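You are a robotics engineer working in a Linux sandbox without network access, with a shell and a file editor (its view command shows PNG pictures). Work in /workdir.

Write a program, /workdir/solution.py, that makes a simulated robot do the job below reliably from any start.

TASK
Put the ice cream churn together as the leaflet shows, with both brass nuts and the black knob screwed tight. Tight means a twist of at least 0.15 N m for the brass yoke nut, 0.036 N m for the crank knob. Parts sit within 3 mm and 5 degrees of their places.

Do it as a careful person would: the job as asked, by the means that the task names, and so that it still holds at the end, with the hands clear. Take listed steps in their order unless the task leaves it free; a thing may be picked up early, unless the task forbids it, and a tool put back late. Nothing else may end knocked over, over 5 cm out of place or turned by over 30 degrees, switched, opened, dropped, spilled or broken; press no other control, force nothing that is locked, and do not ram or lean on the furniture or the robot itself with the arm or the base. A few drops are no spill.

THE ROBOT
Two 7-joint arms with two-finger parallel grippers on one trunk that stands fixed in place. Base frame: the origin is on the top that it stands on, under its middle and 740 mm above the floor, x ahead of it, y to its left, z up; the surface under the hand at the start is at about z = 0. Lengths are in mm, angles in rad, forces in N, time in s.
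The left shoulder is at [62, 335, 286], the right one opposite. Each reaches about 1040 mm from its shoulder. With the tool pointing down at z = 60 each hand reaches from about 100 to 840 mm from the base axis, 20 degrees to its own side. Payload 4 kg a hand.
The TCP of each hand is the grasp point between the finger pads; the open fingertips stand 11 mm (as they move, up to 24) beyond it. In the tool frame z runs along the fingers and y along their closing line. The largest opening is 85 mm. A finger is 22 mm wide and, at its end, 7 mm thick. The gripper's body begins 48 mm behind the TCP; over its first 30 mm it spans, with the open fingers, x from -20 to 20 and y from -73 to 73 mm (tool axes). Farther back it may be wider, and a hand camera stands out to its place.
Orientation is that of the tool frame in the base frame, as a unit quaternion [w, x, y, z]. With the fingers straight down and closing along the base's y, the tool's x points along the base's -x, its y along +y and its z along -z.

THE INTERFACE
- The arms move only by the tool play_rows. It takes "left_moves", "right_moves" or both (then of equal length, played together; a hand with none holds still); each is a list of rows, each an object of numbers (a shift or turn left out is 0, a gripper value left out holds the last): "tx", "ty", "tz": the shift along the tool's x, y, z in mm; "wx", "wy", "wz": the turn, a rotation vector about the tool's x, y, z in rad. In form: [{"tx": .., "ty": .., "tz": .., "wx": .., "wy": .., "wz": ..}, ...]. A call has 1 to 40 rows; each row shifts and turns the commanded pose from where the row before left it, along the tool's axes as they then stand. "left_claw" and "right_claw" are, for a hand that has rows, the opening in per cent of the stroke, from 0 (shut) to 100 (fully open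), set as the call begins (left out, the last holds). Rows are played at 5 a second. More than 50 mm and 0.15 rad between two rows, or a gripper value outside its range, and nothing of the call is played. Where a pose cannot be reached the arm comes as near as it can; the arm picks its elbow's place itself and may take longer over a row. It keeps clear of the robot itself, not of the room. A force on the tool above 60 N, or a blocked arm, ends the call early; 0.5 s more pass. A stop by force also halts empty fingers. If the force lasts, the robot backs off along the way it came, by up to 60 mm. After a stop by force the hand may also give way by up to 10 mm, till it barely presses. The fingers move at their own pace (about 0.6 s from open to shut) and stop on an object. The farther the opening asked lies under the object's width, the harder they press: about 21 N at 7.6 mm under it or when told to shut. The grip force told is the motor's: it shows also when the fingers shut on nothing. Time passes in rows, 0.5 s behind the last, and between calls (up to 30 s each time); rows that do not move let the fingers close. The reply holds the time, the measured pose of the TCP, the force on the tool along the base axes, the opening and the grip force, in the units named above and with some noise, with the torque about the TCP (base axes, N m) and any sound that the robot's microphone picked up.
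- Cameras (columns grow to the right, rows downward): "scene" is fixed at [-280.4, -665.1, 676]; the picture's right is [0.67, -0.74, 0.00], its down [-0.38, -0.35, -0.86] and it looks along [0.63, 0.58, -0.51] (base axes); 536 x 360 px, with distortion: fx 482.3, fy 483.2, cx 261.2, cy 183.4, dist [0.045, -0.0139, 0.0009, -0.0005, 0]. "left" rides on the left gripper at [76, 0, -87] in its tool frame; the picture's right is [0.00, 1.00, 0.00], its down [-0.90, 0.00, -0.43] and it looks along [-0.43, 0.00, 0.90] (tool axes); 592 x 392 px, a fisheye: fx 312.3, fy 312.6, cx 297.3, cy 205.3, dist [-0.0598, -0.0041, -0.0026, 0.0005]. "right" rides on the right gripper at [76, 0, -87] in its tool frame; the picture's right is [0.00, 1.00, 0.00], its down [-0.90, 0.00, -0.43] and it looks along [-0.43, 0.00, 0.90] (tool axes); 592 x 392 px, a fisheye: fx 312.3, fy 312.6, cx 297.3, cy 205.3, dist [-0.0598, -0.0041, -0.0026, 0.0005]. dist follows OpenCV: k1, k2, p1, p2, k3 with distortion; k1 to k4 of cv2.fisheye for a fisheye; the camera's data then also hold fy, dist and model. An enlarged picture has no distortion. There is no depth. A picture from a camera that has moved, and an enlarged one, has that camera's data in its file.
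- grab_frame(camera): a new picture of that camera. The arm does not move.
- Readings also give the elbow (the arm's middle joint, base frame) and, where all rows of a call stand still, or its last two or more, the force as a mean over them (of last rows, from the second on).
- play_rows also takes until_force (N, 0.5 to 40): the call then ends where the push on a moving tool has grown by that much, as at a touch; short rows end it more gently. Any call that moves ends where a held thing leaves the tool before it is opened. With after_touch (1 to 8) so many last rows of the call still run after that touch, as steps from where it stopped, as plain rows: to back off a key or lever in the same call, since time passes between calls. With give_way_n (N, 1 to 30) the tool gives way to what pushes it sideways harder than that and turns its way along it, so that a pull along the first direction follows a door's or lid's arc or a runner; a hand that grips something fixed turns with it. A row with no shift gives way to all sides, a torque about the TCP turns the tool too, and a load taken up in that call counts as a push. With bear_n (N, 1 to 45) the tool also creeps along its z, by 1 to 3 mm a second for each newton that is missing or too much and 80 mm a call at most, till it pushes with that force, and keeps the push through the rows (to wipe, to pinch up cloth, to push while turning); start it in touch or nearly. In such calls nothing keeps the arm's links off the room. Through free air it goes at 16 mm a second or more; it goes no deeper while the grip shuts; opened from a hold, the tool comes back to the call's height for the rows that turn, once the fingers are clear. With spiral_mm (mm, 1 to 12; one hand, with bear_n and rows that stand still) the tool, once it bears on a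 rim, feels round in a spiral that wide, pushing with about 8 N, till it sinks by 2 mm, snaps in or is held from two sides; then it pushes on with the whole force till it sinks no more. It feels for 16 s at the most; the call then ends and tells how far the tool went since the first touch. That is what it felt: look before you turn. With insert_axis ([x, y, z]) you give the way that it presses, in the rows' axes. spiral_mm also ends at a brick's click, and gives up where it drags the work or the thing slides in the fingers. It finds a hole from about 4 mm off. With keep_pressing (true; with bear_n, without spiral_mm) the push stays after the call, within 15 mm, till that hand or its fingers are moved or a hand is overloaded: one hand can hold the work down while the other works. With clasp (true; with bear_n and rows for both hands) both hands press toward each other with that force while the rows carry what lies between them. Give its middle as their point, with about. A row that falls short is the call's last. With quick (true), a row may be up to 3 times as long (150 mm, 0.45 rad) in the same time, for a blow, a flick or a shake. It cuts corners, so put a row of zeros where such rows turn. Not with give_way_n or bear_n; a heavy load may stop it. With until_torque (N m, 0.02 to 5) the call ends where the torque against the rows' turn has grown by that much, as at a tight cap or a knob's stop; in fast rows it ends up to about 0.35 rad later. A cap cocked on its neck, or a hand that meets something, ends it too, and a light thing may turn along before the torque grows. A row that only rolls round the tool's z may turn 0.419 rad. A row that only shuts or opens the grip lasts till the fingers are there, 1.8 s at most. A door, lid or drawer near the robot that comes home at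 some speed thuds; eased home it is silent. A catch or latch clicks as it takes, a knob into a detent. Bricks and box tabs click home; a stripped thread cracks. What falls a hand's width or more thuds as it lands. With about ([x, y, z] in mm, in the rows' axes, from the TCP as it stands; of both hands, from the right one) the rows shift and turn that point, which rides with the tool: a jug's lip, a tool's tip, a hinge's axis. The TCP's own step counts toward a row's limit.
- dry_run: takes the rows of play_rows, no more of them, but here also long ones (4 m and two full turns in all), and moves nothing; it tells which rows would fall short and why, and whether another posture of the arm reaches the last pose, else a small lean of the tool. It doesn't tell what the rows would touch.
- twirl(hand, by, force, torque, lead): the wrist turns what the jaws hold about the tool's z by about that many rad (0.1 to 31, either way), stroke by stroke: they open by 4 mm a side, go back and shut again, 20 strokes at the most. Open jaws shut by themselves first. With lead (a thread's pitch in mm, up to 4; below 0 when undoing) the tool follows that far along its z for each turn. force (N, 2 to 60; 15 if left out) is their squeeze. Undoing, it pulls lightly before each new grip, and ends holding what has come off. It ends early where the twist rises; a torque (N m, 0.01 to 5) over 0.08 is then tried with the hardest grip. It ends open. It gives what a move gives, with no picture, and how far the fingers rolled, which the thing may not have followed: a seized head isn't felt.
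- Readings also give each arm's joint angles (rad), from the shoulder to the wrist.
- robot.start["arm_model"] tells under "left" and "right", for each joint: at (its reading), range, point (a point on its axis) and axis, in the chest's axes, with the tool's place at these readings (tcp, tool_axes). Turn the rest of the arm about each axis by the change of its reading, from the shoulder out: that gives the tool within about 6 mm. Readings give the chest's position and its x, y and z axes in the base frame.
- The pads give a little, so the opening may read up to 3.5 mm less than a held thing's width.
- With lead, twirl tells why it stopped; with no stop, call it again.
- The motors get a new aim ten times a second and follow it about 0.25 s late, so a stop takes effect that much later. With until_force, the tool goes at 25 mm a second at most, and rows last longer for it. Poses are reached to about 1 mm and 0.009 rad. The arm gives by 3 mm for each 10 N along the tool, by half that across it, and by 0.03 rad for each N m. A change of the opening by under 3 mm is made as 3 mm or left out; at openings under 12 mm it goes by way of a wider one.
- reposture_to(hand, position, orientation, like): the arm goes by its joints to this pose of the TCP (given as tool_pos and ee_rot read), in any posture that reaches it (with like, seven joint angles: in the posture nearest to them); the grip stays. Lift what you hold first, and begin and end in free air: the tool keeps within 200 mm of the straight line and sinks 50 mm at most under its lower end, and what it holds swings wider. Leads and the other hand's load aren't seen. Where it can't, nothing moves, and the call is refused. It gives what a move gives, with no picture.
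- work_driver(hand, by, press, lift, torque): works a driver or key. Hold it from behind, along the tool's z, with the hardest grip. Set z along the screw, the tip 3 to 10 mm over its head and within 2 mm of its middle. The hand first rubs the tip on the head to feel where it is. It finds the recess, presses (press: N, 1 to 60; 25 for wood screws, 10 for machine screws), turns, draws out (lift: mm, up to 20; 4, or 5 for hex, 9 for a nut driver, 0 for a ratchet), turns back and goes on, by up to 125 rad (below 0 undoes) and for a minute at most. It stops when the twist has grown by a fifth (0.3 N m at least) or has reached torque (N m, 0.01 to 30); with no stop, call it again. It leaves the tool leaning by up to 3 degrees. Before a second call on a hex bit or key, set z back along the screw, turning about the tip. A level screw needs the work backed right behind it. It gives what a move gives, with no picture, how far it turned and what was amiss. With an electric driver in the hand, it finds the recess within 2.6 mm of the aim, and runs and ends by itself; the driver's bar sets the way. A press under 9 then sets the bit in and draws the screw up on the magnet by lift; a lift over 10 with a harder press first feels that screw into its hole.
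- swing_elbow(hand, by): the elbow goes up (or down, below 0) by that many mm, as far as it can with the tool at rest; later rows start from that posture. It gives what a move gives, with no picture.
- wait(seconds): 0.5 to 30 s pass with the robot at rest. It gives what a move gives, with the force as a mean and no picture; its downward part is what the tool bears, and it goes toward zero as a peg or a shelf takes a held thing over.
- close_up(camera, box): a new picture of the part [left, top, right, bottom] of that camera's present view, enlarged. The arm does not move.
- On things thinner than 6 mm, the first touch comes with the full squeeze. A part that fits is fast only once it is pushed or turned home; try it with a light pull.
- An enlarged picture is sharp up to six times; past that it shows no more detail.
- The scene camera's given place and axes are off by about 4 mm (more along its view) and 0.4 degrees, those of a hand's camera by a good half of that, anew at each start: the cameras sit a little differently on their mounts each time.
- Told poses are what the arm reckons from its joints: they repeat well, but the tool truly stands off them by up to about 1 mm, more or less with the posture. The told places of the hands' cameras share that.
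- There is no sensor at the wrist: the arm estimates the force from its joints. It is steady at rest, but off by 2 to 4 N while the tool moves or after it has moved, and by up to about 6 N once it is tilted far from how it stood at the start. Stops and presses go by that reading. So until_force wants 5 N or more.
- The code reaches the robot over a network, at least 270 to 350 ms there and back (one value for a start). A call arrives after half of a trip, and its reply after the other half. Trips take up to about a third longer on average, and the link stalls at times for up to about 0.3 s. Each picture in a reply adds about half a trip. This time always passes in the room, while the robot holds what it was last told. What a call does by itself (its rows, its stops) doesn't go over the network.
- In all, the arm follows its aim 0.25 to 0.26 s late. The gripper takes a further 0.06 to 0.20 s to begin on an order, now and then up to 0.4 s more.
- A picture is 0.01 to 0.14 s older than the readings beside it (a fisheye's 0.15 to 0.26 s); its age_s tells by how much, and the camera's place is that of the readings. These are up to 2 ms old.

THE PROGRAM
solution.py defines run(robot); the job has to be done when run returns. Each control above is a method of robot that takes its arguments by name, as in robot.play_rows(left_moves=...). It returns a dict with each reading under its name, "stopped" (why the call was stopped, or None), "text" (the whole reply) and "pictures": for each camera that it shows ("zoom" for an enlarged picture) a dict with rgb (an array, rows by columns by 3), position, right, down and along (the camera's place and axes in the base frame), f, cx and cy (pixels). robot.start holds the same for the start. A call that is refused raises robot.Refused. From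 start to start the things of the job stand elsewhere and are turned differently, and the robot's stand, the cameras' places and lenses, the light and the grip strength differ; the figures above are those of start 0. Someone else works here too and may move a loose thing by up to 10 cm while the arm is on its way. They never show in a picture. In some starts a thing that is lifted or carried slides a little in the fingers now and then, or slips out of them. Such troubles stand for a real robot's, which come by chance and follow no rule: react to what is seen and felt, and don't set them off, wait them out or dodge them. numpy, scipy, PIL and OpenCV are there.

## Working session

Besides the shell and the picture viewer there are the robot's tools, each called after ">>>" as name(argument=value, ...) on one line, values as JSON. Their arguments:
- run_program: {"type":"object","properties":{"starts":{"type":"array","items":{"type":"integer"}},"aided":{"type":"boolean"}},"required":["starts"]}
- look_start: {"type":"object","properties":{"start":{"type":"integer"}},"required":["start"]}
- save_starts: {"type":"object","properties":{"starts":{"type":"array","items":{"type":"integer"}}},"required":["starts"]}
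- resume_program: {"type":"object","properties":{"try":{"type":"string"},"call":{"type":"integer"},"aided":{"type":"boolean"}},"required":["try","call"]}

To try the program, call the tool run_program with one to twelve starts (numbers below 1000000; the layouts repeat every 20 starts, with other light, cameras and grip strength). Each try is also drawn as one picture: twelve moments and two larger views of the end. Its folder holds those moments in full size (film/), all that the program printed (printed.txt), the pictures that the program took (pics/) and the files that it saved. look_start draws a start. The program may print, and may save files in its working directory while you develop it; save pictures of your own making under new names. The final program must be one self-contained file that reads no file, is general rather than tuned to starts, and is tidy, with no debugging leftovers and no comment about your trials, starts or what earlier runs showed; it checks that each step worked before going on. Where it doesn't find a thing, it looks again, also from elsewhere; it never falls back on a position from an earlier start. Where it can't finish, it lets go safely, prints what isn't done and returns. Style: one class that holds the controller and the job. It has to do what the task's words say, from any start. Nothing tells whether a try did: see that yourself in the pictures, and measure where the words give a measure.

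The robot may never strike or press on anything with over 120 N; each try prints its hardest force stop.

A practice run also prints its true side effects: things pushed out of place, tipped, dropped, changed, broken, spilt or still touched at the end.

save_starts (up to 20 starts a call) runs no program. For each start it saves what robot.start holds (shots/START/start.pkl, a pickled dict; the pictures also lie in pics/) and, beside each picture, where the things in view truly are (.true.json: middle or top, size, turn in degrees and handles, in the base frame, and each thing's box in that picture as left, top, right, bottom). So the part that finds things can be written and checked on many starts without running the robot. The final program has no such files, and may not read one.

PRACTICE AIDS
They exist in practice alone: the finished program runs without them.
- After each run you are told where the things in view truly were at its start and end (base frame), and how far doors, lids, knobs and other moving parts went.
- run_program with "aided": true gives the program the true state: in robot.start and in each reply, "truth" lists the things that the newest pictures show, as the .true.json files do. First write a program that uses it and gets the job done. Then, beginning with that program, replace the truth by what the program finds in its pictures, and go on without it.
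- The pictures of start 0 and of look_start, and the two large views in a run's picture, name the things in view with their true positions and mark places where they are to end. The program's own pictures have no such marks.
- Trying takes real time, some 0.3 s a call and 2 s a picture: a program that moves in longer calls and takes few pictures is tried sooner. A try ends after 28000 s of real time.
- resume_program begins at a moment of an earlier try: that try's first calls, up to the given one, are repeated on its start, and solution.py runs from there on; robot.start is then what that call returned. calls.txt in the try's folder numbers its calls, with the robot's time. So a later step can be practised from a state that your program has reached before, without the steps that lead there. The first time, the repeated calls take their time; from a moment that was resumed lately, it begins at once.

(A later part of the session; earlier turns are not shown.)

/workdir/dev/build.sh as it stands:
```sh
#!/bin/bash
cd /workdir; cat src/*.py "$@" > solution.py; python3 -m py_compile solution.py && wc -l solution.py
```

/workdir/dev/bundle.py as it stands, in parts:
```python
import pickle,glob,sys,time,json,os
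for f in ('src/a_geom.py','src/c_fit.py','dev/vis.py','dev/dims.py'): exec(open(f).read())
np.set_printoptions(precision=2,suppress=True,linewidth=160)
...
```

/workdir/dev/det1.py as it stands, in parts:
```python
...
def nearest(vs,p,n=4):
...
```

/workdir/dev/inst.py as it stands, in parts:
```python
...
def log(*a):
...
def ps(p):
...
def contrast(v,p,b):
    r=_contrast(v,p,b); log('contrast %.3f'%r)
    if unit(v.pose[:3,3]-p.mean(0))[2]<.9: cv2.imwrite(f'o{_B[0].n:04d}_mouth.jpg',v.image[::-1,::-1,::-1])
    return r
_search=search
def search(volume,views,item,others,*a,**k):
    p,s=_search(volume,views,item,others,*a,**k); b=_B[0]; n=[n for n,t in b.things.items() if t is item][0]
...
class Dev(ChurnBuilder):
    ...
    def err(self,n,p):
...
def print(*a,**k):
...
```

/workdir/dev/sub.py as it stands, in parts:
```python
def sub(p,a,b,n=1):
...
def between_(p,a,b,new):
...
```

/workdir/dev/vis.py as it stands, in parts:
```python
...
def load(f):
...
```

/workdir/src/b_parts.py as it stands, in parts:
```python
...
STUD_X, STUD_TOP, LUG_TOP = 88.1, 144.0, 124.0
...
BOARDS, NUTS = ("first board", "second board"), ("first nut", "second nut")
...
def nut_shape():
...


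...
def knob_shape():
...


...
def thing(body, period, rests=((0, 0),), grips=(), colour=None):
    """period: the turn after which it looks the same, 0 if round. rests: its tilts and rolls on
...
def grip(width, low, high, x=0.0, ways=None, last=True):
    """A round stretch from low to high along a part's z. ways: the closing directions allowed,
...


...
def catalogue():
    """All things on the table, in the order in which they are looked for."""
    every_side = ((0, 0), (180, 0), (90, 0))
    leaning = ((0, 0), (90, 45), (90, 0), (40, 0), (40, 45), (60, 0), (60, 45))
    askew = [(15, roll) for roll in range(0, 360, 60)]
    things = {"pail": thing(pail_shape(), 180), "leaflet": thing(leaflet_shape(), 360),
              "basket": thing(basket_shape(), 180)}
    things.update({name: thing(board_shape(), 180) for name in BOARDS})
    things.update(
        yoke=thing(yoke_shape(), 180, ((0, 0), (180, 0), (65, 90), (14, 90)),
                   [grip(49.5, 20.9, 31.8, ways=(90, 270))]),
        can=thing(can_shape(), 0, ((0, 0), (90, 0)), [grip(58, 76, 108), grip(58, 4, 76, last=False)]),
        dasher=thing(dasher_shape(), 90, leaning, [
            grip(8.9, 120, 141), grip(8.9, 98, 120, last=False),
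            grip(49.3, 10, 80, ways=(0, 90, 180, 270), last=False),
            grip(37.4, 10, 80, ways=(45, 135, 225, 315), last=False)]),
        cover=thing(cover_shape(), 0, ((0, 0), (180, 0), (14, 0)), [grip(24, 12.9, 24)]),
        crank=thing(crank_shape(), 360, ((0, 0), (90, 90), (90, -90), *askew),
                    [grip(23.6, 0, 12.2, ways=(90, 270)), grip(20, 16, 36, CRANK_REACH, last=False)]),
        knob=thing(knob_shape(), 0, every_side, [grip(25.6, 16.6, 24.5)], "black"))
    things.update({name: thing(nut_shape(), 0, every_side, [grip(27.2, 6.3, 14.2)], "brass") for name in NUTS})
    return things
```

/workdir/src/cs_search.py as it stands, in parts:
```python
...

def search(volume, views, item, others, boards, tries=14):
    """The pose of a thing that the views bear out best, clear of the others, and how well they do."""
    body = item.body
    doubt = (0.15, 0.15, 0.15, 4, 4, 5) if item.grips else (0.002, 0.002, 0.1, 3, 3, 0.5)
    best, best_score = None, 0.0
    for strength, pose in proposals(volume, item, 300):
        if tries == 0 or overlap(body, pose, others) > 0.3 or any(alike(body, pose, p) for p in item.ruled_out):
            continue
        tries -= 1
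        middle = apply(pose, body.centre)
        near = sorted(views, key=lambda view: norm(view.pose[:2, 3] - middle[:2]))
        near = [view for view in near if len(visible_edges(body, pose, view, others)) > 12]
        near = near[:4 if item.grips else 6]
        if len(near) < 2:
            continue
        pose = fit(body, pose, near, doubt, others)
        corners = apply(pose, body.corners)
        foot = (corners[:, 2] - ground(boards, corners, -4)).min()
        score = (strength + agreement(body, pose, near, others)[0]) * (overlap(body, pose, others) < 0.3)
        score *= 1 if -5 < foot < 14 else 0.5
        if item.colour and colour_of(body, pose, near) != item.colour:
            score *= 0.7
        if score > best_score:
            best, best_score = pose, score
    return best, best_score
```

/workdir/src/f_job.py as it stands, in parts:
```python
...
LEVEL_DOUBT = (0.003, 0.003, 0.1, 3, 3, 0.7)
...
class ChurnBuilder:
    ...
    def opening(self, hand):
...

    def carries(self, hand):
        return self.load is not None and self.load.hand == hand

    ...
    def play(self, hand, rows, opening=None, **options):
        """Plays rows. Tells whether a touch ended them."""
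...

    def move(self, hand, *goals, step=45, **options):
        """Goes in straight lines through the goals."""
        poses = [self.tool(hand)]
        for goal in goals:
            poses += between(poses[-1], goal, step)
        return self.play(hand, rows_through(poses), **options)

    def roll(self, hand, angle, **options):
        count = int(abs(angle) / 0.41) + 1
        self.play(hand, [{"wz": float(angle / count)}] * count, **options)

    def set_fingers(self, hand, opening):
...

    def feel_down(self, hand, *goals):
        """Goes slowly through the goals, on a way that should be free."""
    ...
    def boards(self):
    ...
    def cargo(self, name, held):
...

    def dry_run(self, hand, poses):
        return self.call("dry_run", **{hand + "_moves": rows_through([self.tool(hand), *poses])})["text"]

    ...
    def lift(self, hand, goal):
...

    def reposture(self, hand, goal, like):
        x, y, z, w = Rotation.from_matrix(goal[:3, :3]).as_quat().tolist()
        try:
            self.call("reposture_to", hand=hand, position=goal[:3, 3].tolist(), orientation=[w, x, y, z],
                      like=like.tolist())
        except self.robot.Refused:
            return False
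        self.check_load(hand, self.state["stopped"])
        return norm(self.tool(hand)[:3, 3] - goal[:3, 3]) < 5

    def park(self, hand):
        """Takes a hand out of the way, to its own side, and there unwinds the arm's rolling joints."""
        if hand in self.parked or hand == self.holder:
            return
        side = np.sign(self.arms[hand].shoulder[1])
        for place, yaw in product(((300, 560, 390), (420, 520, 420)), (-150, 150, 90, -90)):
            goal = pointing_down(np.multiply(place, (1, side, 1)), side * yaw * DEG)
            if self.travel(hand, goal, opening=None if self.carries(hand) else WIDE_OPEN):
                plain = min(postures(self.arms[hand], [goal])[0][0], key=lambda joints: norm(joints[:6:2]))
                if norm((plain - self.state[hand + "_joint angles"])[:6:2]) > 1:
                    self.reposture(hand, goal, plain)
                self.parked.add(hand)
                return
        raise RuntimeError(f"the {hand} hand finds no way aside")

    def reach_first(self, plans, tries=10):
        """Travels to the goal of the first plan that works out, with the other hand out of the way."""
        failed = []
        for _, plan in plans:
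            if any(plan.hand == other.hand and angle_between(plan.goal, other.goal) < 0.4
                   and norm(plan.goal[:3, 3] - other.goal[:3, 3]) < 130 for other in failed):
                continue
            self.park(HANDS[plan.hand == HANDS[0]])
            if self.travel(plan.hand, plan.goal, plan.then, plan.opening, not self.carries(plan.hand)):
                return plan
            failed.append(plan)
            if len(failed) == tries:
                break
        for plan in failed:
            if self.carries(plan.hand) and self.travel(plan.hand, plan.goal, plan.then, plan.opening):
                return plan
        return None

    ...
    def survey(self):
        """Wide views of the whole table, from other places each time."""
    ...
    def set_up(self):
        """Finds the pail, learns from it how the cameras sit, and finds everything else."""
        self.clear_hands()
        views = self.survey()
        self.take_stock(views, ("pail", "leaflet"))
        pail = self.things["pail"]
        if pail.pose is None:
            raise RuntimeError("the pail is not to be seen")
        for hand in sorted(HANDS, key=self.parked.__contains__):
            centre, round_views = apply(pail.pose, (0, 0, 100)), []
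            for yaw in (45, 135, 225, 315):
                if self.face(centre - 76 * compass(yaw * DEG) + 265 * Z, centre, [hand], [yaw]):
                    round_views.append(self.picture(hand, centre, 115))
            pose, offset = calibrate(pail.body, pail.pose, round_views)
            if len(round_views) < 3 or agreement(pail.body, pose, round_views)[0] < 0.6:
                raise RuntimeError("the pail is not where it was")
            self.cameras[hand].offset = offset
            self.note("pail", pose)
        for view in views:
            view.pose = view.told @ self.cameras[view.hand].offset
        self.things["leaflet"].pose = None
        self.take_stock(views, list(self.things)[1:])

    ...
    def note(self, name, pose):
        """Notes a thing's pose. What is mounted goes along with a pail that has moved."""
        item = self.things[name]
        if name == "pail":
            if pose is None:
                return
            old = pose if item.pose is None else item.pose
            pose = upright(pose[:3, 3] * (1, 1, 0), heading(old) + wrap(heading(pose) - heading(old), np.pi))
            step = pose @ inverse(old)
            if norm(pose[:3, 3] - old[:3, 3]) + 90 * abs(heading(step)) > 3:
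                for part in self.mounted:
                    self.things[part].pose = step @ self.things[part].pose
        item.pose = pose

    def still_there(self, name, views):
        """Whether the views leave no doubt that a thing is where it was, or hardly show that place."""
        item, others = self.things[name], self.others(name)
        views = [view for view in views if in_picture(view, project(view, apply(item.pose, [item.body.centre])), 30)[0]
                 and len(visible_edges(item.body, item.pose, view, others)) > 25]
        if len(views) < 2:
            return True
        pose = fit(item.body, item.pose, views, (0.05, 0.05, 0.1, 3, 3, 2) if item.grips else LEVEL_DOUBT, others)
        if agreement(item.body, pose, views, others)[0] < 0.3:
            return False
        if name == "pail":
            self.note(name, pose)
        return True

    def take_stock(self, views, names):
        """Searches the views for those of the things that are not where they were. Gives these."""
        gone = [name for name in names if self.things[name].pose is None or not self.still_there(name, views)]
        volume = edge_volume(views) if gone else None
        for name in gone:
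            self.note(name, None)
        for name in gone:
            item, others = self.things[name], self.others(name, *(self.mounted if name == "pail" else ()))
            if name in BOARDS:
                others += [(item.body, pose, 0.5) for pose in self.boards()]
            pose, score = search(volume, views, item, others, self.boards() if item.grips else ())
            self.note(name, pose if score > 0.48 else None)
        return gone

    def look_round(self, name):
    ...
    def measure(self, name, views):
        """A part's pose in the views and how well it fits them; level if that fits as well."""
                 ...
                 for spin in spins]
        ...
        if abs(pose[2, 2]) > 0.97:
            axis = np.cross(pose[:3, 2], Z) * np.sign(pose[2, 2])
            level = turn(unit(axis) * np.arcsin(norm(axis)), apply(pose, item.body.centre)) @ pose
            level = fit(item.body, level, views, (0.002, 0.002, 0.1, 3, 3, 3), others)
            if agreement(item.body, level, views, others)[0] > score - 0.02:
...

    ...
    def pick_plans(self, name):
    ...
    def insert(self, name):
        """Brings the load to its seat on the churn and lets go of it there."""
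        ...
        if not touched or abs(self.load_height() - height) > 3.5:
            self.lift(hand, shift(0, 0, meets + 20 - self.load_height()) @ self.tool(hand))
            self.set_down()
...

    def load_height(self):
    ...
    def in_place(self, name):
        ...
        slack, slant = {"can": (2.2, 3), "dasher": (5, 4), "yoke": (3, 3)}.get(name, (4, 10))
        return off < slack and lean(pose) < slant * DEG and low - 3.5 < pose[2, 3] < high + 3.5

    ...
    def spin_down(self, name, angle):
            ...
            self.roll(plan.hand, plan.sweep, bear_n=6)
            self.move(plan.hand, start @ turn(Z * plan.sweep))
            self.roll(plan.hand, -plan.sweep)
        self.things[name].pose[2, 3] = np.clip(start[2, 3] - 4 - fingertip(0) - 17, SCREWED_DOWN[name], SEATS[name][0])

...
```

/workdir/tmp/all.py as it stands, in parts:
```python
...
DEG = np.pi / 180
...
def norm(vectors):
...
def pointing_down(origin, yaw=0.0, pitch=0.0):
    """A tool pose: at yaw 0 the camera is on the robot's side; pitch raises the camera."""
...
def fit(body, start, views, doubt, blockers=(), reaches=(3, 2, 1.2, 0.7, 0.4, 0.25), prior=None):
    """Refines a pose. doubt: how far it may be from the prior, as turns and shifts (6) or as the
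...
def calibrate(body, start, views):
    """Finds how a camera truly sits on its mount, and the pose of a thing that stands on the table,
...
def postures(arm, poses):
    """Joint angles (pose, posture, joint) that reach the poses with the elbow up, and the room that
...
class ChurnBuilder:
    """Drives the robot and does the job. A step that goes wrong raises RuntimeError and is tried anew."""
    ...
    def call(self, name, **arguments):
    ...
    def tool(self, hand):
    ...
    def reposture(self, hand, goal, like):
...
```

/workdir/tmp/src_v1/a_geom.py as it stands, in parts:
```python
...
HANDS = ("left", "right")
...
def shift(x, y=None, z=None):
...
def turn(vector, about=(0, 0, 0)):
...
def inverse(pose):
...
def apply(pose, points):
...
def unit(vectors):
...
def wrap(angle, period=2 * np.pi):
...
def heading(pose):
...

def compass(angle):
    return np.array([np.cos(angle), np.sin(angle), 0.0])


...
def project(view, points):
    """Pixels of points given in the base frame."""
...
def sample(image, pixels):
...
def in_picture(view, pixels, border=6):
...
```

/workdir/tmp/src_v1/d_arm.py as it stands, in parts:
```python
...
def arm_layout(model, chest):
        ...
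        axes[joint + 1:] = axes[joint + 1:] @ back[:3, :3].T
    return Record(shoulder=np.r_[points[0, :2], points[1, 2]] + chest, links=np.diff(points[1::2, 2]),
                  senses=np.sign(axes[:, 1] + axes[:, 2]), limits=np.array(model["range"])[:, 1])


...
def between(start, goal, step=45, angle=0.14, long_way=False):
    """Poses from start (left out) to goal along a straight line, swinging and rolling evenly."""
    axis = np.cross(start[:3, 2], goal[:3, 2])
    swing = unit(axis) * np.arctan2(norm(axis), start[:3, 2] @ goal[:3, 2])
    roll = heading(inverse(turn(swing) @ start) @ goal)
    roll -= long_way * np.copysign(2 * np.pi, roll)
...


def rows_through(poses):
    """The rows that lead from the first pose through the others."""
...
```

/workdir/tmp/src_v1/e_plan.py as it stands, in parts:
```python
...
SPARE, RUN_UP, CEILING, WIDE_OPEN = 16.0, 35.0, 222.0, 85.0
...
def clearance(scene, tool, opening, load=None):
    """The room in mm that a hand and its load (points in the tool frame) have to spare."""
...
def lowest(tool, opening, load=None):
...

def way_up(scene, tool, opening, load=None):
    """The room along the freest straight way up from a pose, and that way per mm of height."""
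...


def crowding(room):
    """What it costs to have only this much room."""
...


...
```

```bash
cd /workdir; sed -n 838,845p runs/028_start11/calls.txt; cat > tmp/x1.py <<'E'

def run(robot):
    import pickle
    b=ChurnBuilder(Record(start=pickle.load(open('/workdir/shots/11/start.pkl','rb')))); b.robot=robot; b.state=robot.start
    h='left'; J=lambda:np.round(b.state[h+'_joint angles'],2)
    print(J(),b.tool(h)[:3,3])
    for place in ((380,640,390),(300,560,390)):
        goal=pointing_down(place,-150*DEG)
        plain = min(postures(b.arms[h], [goal])[0][0], key=lambda joints: norm(joints[:6:2]))
        t=b.state['clock']; print(b.reposture(h,goal,plain),plain.round(2),J(),b.state['clock']-t)
    b.call('wait',seconds=2); print(J())
E
dev/build.sh tmp/x1.py
```

```text
838 1457.6 s dry_run
839 1461.7 s play_rows
840 1462.8 s play_rows
841 1469.1 s reposture_to
842 1469.5 s dry_run
843 1472.1 s play_rows
844 1473.1 s play_rows
845 1474.5 s wait
1751 solution.py
```

>>> resume_program(try="028_start11", call=842, aided=false)

```text
start 11: the program ran to its end; ended at 1493 s after 3 calls; force stops 0; side effects: none; picture: runs/029_start11/film.png
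truly, at the start (base frame, mm): ice cream pail middle [330.0, 49.0, 72.0], turned -178.0 degrees; cream can middle [537.0, 354.0, 28.0], turned -82.0 degrees; ice cream dasher middle [458.0, 230.0, 92.0], turned 62.0 degrees; can cover middle [265.0, 243.0, 21.0], turned -171.0 degrees; churn yoke middle [426.0, -237.0, 23.0], turned -19.0 degrees; ice cream crank middle [473.0, -117.0, 29.0], turned -52.0 degrees; brass yoke nut middle [345.0, 258.0, 18.0], turned 39.0 degrees; brass yoke nut middle [281.0, -210.0, 18.0], turned -145.0 degrees; crank knob middle [262.0, -150.0, 24.0], turned 114.0 degrees; right churn board middle [355.0, -175.0, 5.0], turned -90.0 degrees; churn leaflet middle [616.0, 81.0, 133.0], turned -90.0 degrees; left churn board middle [355.0, 295.0, 5.0], turned -90.0 degrees; small yellow t-shirt middle [483.0, 529.0, 38.0], its own corners (two of the hem, then the upper outer ends) [[483.0, 518.0, 27.0], [497.0, 536.0, 5.0], [424.0, 552.0, 5.0], [565.0, 570.0, 7.0]], the middle of its top edge [490.0, 591.0, 5.0], 18% lying open
truly, at the end (base frame, mm): ice cream pail middle [330.0, 49.0, 72.0], turned -177.0 degrees; cream can middle [330.0, 49.0, 68.0], turned 164.0 degrees; ice cream dasher middle [329.0, 48.0, 101.0], turned 61.0 degrees; can cover middle [330.0, 48.0, 128.0], turned -170.0 degrees; churn yoke middle [329.0, 48.0, 142.0], turned 3.0 degrees; ice cream crank middle [473.0, -117.0, 29.0], turned -52.0 degrees; brass yoke nut middle [109.0, 364.0, 13.0], turned -172.0 degrees; brass yoke nut middle [242.0, 45.0, 138.0], turned 165.0 degrees; crank knob middle [262.0, -150.0, 24.0], turned 114.0 degrees; small yellow t-shirt middle [483.0, 529.0, 38.0], its own corners (two of the hem, then the upper outer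 ends) [[483.0, 518.0, 27.0], [497.0, 536.0, 5.0], [424.0, 552.0, 5.0], [565.0, 570.0, 7.0]], the middle of its top edge [490.0, 591.0, 5.0], 18% lying open; ironing basket middle [480.0, 537.0, 23.0], turned 0.0 degrees
[-0.87  0.04 -0.12  1.55  0.01  1.55  0.23] [300. 559. 390.]
True [-0.4   0.35  0.58  1.21 -0.19  1.63  0.41] [-0.4   0.34  0.58  1.23 -0.18  1.63  0.42] 3.2999999999999545
True [-0.76  0.04  0.    1.55  0.    1.55  0.24] [-0.7   0.04  0.07  1.55 -0.    1.55  0.25] 2.7000000000000455
[-0.7   0.04  0.07  1.55 -0.    1.55  0.25]
```

```bash
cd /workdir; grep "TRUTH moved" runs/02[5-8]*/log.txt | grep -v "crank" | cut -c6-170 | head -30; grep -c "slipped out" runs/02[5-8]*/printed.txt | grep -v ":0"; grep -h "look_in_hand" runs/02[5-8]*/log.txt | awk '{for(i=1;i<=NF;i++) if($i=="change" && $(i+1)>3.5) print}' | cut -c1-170
```

```text
runs/025_start5/printed.txt:2
runs/026_start7/printed.txt:1
runs/027_start13/printed.txt:1
runs/028_start11/printed.txt:2
[125 235s r178]  look_in_hand -> change 9.6 score 0.65 tries 2 (259.1,95.5,152.5 l0.7 h3) err[ 0.1 -0.2  0.5] ttilt0 tyaw-73.0 w 56.8
[618 1276s r813]  look_in_hand -> change 6.2 score 0.49 tries 21 (258.5,93.7,203.0 l4.6 h33) err[0.8 0.5 0.7] ttilt5 tyaw33.0 w 24.1
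[827 1660s r1061]  look_in_hand -> change 5.5 score 0.59 tries 21 (306.7,60.7,203.2 l4.4 h93) err[-0.5 -0.4  0. ] ttilt4 tyaw92.0 w 23.9
[451 761s r1372]  look_in_hand -> change 7.3 score 0.75 tries 3 (371.2,51.7,178.7 l0.4 h-178) err[-0.9  0.7 -1.8] ttilt0 tyaw-178.0 w 49.2
[915 1839s r2279]  look_in_hand -> change 13.0 score 0.51 tries 21 (364.0,62.8,204.2 l29.5 h1) err[-0.   3.7 -1.2] ttilt11 tyaw0.0 w 24.5
[918 1844s r2285]  look_in_hand -> change 6.4 score 0.58 tries 21 (366.3,48.6,195.7 l12.5 h2) err[ 0.6  1.7 -6.1] ttilt32 tyaw-4.0 w 24.5
[406 726s r535]  look_in_hand -> change 3.9 score 0.74 first 0.74 (320.4,132.1,184.4 l2.3 h12) err[ 0.1  0.2 -0.1] ttilt1 tyaw12.0 w 49.2
[812 1578s r1045]  look_in_hand -> change 6.4 score 0.63 first 0.49 (321.9,131.4,198.3 l3.5 h-34) err[ 2.2  1.1 -3.6] ttilt1 tyaw-34.0 w 24.0
[164 290s r321]  look_in_hand -> change 6.6 score 0.76 first 0.75 (345.8,-442.8,24.0 l2.2 h-30) err[ 0.9 -0.   0.9] ttilt2 tyaw-72.0 w 58.0
[789 1591s r1071]  look_in_hand -> change 6.1 score 0.67 first 0.59 (157.6,56.9,198.9 l4.5 h102) err[-0.5  2.6 -2.6] ttilt1 tyaw102.0 w 24.0
```

```bash
cd /workdir; cat > tmp/e1.py <<'E'
exec(open('/workdir/dev/sub.py').read())
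sub('d_arm.py','''    return Record(shoulder=np.r_[points[0, :2], points[1, 2]] + chest, links=np.diff(points[1::2, 2]),
                  senses=np.sign(axes[:, 1] + axes[:, 2]), limits=np.array(model["range"])[:, 1])''','''    limits = np.array(model["range"])[:, 1]
    limits[:6:2] = np.minimum(limits[:6:2], 2.4)    # more roll than this leads into dead ends
    return Record(shoulder=np.r_[points[0, :2], points[1, 2]] + chest, links=np.diff(points[1::2, 2]),
                  senses=np.sign(axes[:, 1] + axes[:, 2]), limits=limits)''')
between_('e_plan.py','def way_up','def crowding','''def raised(tool, level, opening, load, way=Z):
    return shift(way * max(0, level - lowest(tool, opening, load))) @ tool


def ways_out(scene, tool, opening, load):
    """The room above a pose, and paths from it to travelling height: the freest straight one and,
    for a leaning tool, one that straightens it."""
    ways = [Z] + [Z + 0.35 * compass(angle) for angle in np.arange(8) * np.pi / 4]
    if tool[2, 2] < -0.6:
        ways.insert(1, tool[:3, 2] / tool[2, 2])
    heights = np.arange(12, max(13, CEILING + 10 - lowest(tool, opening, load)), 22)
    room, way = -np.inf, Z
    for other in ways:
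        if room <= 2:
            gap = min(clearance(scene, shift(other * height) @ tool, opening, load) for height in heights)
            if gap > room + 1.5:
                room, way = gap, other
    paths = [[tool, raised(tool, CEILING, opening, load, way)]]
    for height in heights[1:] if tool[2, 2] > -0.98 else ():
        bend = shift(way * height) @ tool
        top = raised(turn(swing_between(tool[:3, 2], -Z), bend[:3, 3]) @ bend, CEILING, opening, load, way)
        if all(clearance(scene, pose, opening, load) > 3 for pose in between(bend, top, 20)):
            return room, [*paths, [tool, bend, top]]
    return room, paths


def way_across(scene, start, goal, opening, load, long_way):
    """The lowest free path between the tops of two ways out; None if there is none."""
    for level in CEILING + np.arange(0, 200, 25):
        up, down = (raised(pose, level, opening, load) for pose in (start, goal))
        path = [up, *between(up, down, long_way=long_way)]
        if all(lowest(pose, opening, load) > CEILING - 5 and clearance(scene, pose, opening, load) > 3
               for pose in path[1:]):
            return path
    return None


''')
sub('d_arm.py','''    axis = np.cross(start[:3, 2], goal[:3, 2])
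    swing = unit(axis) * np.arctan2(norm(axis), start[:3, 2] @ goal[:3, 2])
''','''    swing = swing_between(start[:3, 2], goal[:3, 2])
''')
sub('a_geom.py','def compass(angle):','''def swing_between(a, b):
    """The least turn that takes one direction into another, as a rotation vector."""
    return unit(np.cross(a, b)) * np.arctan2(norm(np.cross(a, b)), a @ b)


def compass(angle):''')
sub('f_job.py','''            axis = np.cross(pose[:3, 2], Z) * np.sign(pose[2, 2])
            level = turn(unit(axis) * np.arcsin(norm(axis)), apply(pose, item.body.centre)) @ pose
''','''            level = turn(swing_between(pose[:3, 2], Z * pose[2, 2]), apply(pose, item.body.centre)) @ pose
''')
between_('f_job.py','    def move(self','    def roll(','''    def move(self, hand, *goals, step=45, **options):
        """Goes in straight lines through the goals."""
        poses = [self.tool(hand)]
        for goal in goals:
            if not np.allclose(goal, poses[-1], atol=1e-3):
                poses += between(poses[-1], goal, step)
        return len(poses) > 1 and self.play(hand, rows_through(poses), **options)

''')
between_('f_job.py','    def dry_run(self','    def reposture(self','''    def can_follow(self, hand, poses):
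        rows = rows_through([self.tool(hand), *poses])
        return "would fall short" not in self.call("dry_run", **{hand + "_moves": rows})["text"]

    def travel(self, plan, may_swing=True):
        """Takes a hand up, across and down to the plan's goal, if from there it can go on through
        the poses that the plan holds under `then`, and up again."""
        hand, scene = plan.hand, self.scene()
        load = self.cargo(self.load.name, self.load.held) if self.carries(hand) else None
        width = self.opening(hand) if plan.opening is None else plan.opening
        exits = ways_out(scene, self.tool(hand), self.opening(hand), load)[1]
        room, entries = ways_out(scene, plan.goal, width, load)
        if room < -1:
            return False
        onward = [*plan.then, *(shift(0, 0, 80) @ pose for pose in plan.then[-1:])]

        def winding(path):
            roll = sum(row["wz"] for row in rows_through(path))
            return max(abs(self.joints(hand)[6] + self.arms[hand].senses[6] * roll), 2) + 0.1 * abs(roll)

        for out, back in product(exits, entries):
            paths = [way_across(scene, out[-1], back[-1], width, load, long_way) for long_way in (False, True)]
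            for path in sorted(filter(None, paths), key=winding):
                if self.can_follow(hand, [*out[1:], *path[:-1:3], path[-1], *back[::-1], *onward]):
                    self.move(hand, *out, path[0], step=25)
                    self.move(hand, *path[1:], opening=plan.opening, step=45 if load is None else 23)
                    return self.descend(plan, back)
        up, over = (raised(paths[-1][-1], CEILING + 120, width, load) for paths in (exits, entries))
        return (may_swing and self.swing(hand, [*exits[-1], up], [over, *entries[-1][::-1], *onward])
                and self.descend(plan, entries[-1]))

    def descend(self, plan, way_out):
        """Follows a way out backwards, feeling for anything in the way."""
        self.move(plan.hand, way_out[-1])
        if plan.opening is not None and abs(self.opening(plan.hand) - plan.opening) > 2.5:
            self.set_fingers(plan.hand, plan.opening)
        if not np.allclose(way_out[-1], plan.goal):
            self.feel_down(plan.hand, *way_out[-2::-1])
        return True

    def swing(self, hand, rise, path):
        """Lifts a hand, and takes it by its joints to the start of a path, in a posture that suits all of that."""
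        joints, room = postures(self.arms[hand], path)
        room = room.min(0) * (np.abs(np.diff(joints, axis=0)).max((0, 2)) < 3)
        if room.max() <= 0 or not self.can_follow(hand, rise[1:]):
            return False
        self.move(hand, *rise, step=25)
        change = np.abs(joints[0] - self.joints(hand)).sum(-1)
        like = joints[0, (0.1 * change - 4 * np.minimum(room, 0.5) + 100 * (room <= 0)).argmin()]
        return self.reposture(hand, path[0], like) and self.can_follow(hand, path[1:])

''')
sub('f_job.py','''    def carries(self, hand):''','''    def joints(self, hand):
        return np.array(self.state[hand + "_joint angles"])

    def carries(self, hand):''')
between_('f_job.py','            if self.travel(hand, goal, opening=None','                self.parked.add','''            if self.travel(Record(hand=hand, goal=goal, then=(), opening=None if self.carries(hand) else WIDE_OPEN)):
                plain = min(postures(self.arms[hand], [goal])[0][0], key=lambda joints: norm(joints[:6:2]))
                for _ in range(3):
                    if norm((plain - self.joints(hand))[:6:2]) > 1:
                        self.reposture(hand, goal, plain)
''')
sub('f_job.py','self.travel(plan.hand, plan.goal, plan.then, plan.opening, not self.carries(plan.hand))','self.travel(plan, may_swing=not self.carries(plan.hand))')
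sub('f_job.py','self.travel(plan.hand, plan.goal, plan.then, plan.opening):','self.travel(plan):')
sub('f_job.py','self.lift(hand, shift(0, 0, meets + 20 - self.load_height()) @ self.tool(hand))','self.move(hand, shift(0, 0, meets + 20 - self.load_height()) @ self.tool(hand), step=25)')
sub('f_job.py','''        item = self.things[name]
        plan = self.reach_first(self.pick_plans(name))''','''        item = self.things[name]
        for hand in HANDS:
            if np.abs(self.joints(hand)[:6:2]).max() > 2:
                self.park(hand)
        plan = self.reach_first(self.pick_plans(name))''')
sub('f_job.py','''            self.move(plan.hand, start @ turn(Z * plan.sweep))
            self.roll(plan.hand, -plan.sweep)
''','''            rolled = (heading(inverse(start) @ self.tool(plan.hand)) + 0.5) % (2 * np.pi) - 0.5
            self.move(plan.hand, start @ turn(Z * rolled))
            self.roll(plan.hand, -rolled)
''')
# rests
sub('b_parts.py','''    every_side = ((0, 0), (180, 0), (90, 0))
''','')
sub('b_parts.py','((0, 0), (180, 0), (14, 0)), [grip(24','((0, 0), (180, 0), (14, 0), (139, 0)), [grip(24')
sub('b_parts.py','knob=thing(knob_shape(), 0, every_side,','knob=thing(knob_shape(), 0, ((0, 0), (180, 0), (78, 0), (98, 0)),')
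sub('b_parts.py','''    things.update({name: thing(nut_shape(), 0, every_side, [grip(27.2, 6.3, 14.2)], "brass") for name in NUTS})''','''    for name in NUTS:
        things[name] = thing(nut_shape(), 0, ((0, 0), (180, 0), (40, 0), (90, 0)), [grip(27.2, 6.3, 14.2)], "brass")''')
# lugs
sub('cs_search.py','def search(volume','''def with_lugs(pose, views):
    """A pose of the pail, turned if the views show its red lugs elsewhere."""
    lugs = [(x, y, LUG_TOP) for x in (-97, -79, 79, 97) for y in range(-12, 13, 3)]
    poses = [pose @ turn(Z * spin * DEG) for spin in range(180)]
    points = np.array([apply(turned, lugs) for turned in poses])
    redness = np.zeros(len(poses))
    for view in views:
        pixels = project(view, points.reshape(-1, 3)).reshape(len(poses), -1, 2)
        red, green, _ = np.moveaxis(sample(view.image, pixels), -1, 0)
        redness += (in_picture(view, pixels) & (red > 1.6 * green + 10)).mean(1)
    return poses[redness.argmax()] if redness.max() > 1.3 * redness[0] + 0.3 else pose


def search(volume''')
sub('f_job.py','''            pose, score = search(volume, views, item, others, self.boards() if item.grips else ())
''','''            pose, score = search(volume, views, item, others, self.boards() if item.grips else ())
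            if name == "pail" and score:
                pose = fit(item.body, with_lugs(pose, views), views, LEVEL_DOUBT, others)
''')
sub('f_job.py','calibrate(pail.body, pail.pose, round_views)','calibrate(pail.body, with_lugs(pail.pose, round_views), round_views)')
sub('f_job.py','''        pose = fit(item.body, item.pose, views, (0.05, 0.05, 0.1, 3, 3, 2) if item.grips else LEVEL_DOUBT, others)
''','''        start = with_lugs(item.pose, views) if name == "pail" and "yoke" not in self.mounted else item.pose
        pose = fit(item.body, start, views, (0.05, 0.05, 0.1, 3, 3, 2) if item.grips else LEVEL_DOUBT, others)
''')
sub('f_job.py','''        return off < slack and''','''        if name == "yoke":
            off = max(off, STUD_X * abs(pose[1, 0]))
        return off < slack and''')
p='/workdir/dev/inst.py'
sub(p,"if unit(v.pose[:3,3]-p.mean(0))[2]<.9: cv2.imwrite(f'o{_B[0].n:04d}_mouth.jpg',v.image[::-1,::-1,::-1])","if unit(v.pose[:3,3]-p.mean(0))[2]<.9: cv2.imwrite(f'o{_B[0].n:04d}_mouth.jpg',np.clip(v.image[::-1,::-1,::-1],0,255).astype(np.uint8))")
sub(p,"_search=search\ndef search","""_wl=with_lugs
def with_lugs(p,v):
    r=_wl(p,v)
    if r is not p: log('LUGS turned',ps(p),'->',ps(r),_B[0].err('pail',r))
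    return r
_search=search
def search""")
E
python3 tmp/e1.py; grep -n "way_up\|self.lift\|self.dry_run" src/*.py; cat > tmp/t4.py <<'E'
__name__='x'; exec(open('/workdir/dev/det1.py').read())
for s in (0,1,3,6,7,11,12,13,16,17):
    vs,tr=survey(s); P=pickle.load(open(f'tmp/poses{s}.pkl','rb'))['pail']; t0=time.time()
    for v in vs: v.pose=v.told
    print(s,[round(wrap(heading(with_lugs(P@turn(Z*a*DEG),w))-heading(P),np.pi)/DEG,1) for a in (0,2,5,45) for w in (vs,nearest(vs,P[:3,3],3))],time.time()-t0)
E
python3 tmp/t4.py
```

```text
0 [np.float64(0.0), np.float64(0.0), np.float64(2.0), np.float64(2.0), np.float64(5.0), np.float64(5.0), np.float64(0.0), np.float64(0.0)] 0.05289053916931152
1 [np.float64(-62.0), np.float64(-62.0), np.float64(-62.0), np.float64(-62.0), np.float64(-62.0), np.float64(-62.0), np.float64(-62.0), np.float64(-62.0)] 0.053385257720947266
3 [np.float64(0.0), np.float64(0.0), np.float64(2.0), np.float64(2.0), np.float64(5.0), np.float64(5.0), np.float64(-0.0), np.float64(-0.0)] 0.05533146858215332
6 [np.float64(0.0), np.float64(0.0), np.float64(2.0), np.float64(2.0), np.float64(5.0), np.float64(5.0), np.float64(1.0), np.float64(1.0)] 0.05635380744934082
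7 [np.float64(0.0), np.float64(0.0), np.float64(2.0), np.float64(2.0), np.float64(5.0), np.float64(5.0), np.float64(1.0), np.float64(-1.0)] 0.05607008934020996
11 [np.float64(0.0), np.float64(0.0), np.float64(2.0), np.float64(2.0), np.float64(5.0), np.float64(5.0), np.float64(1.0), np.float64(1.0)] 0.055524587631225586
12 [np.float64(33.0), np.float64(30.0), np.float64(33.0), np.float64(30.0), np.float64(33.0), np.float64(30.0), np.float64(33.0), np.float64(30.0)] 0.054471731185913086
13 [np.float64(0.0), np.float64(0.0), np.float64(2.0), np.float64(2.0), np.float64(5.0), np.float64(5.0), np.float64(-1.0), np.float64(-1.0)] 0.05697512626647949
16 [np.float64(0.0), np.float64(0.0), np.float64(2.0), np.float64(2.0), np.float64(5.0), np.float64(5.0), np.float64(-1.0), np.float64(1.0)] 0.05617547035217285
17 [np.float64(0.0), np.float64(0.0), np.float64(2.0), np.float64(2.0), np.float64(5.0), np.float64(5.0), np.float64(-1.0), np.float64(1.0)] 0.05516624450683594
```

```bash
cd /workdir; ls; wc -l src/*.py; cat dev/build.sh
```

```text
__pycache__
dev
pics
runs
shots
solution.py
src
start0
tmp
  241 src/a_geom.py
  163 src/b_parts.py
  153 src/c_fit.py
  154 src/cs_search.py
   78 src/d_arm.py
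  165 src/e_plan.py
  832 src/f_job.py
 1786 total
#!/bin/bash
cd /workdir; cat src/*.py "$@" > solution.py; python3 -m py_compile solution.py && wc -l solution.py
```

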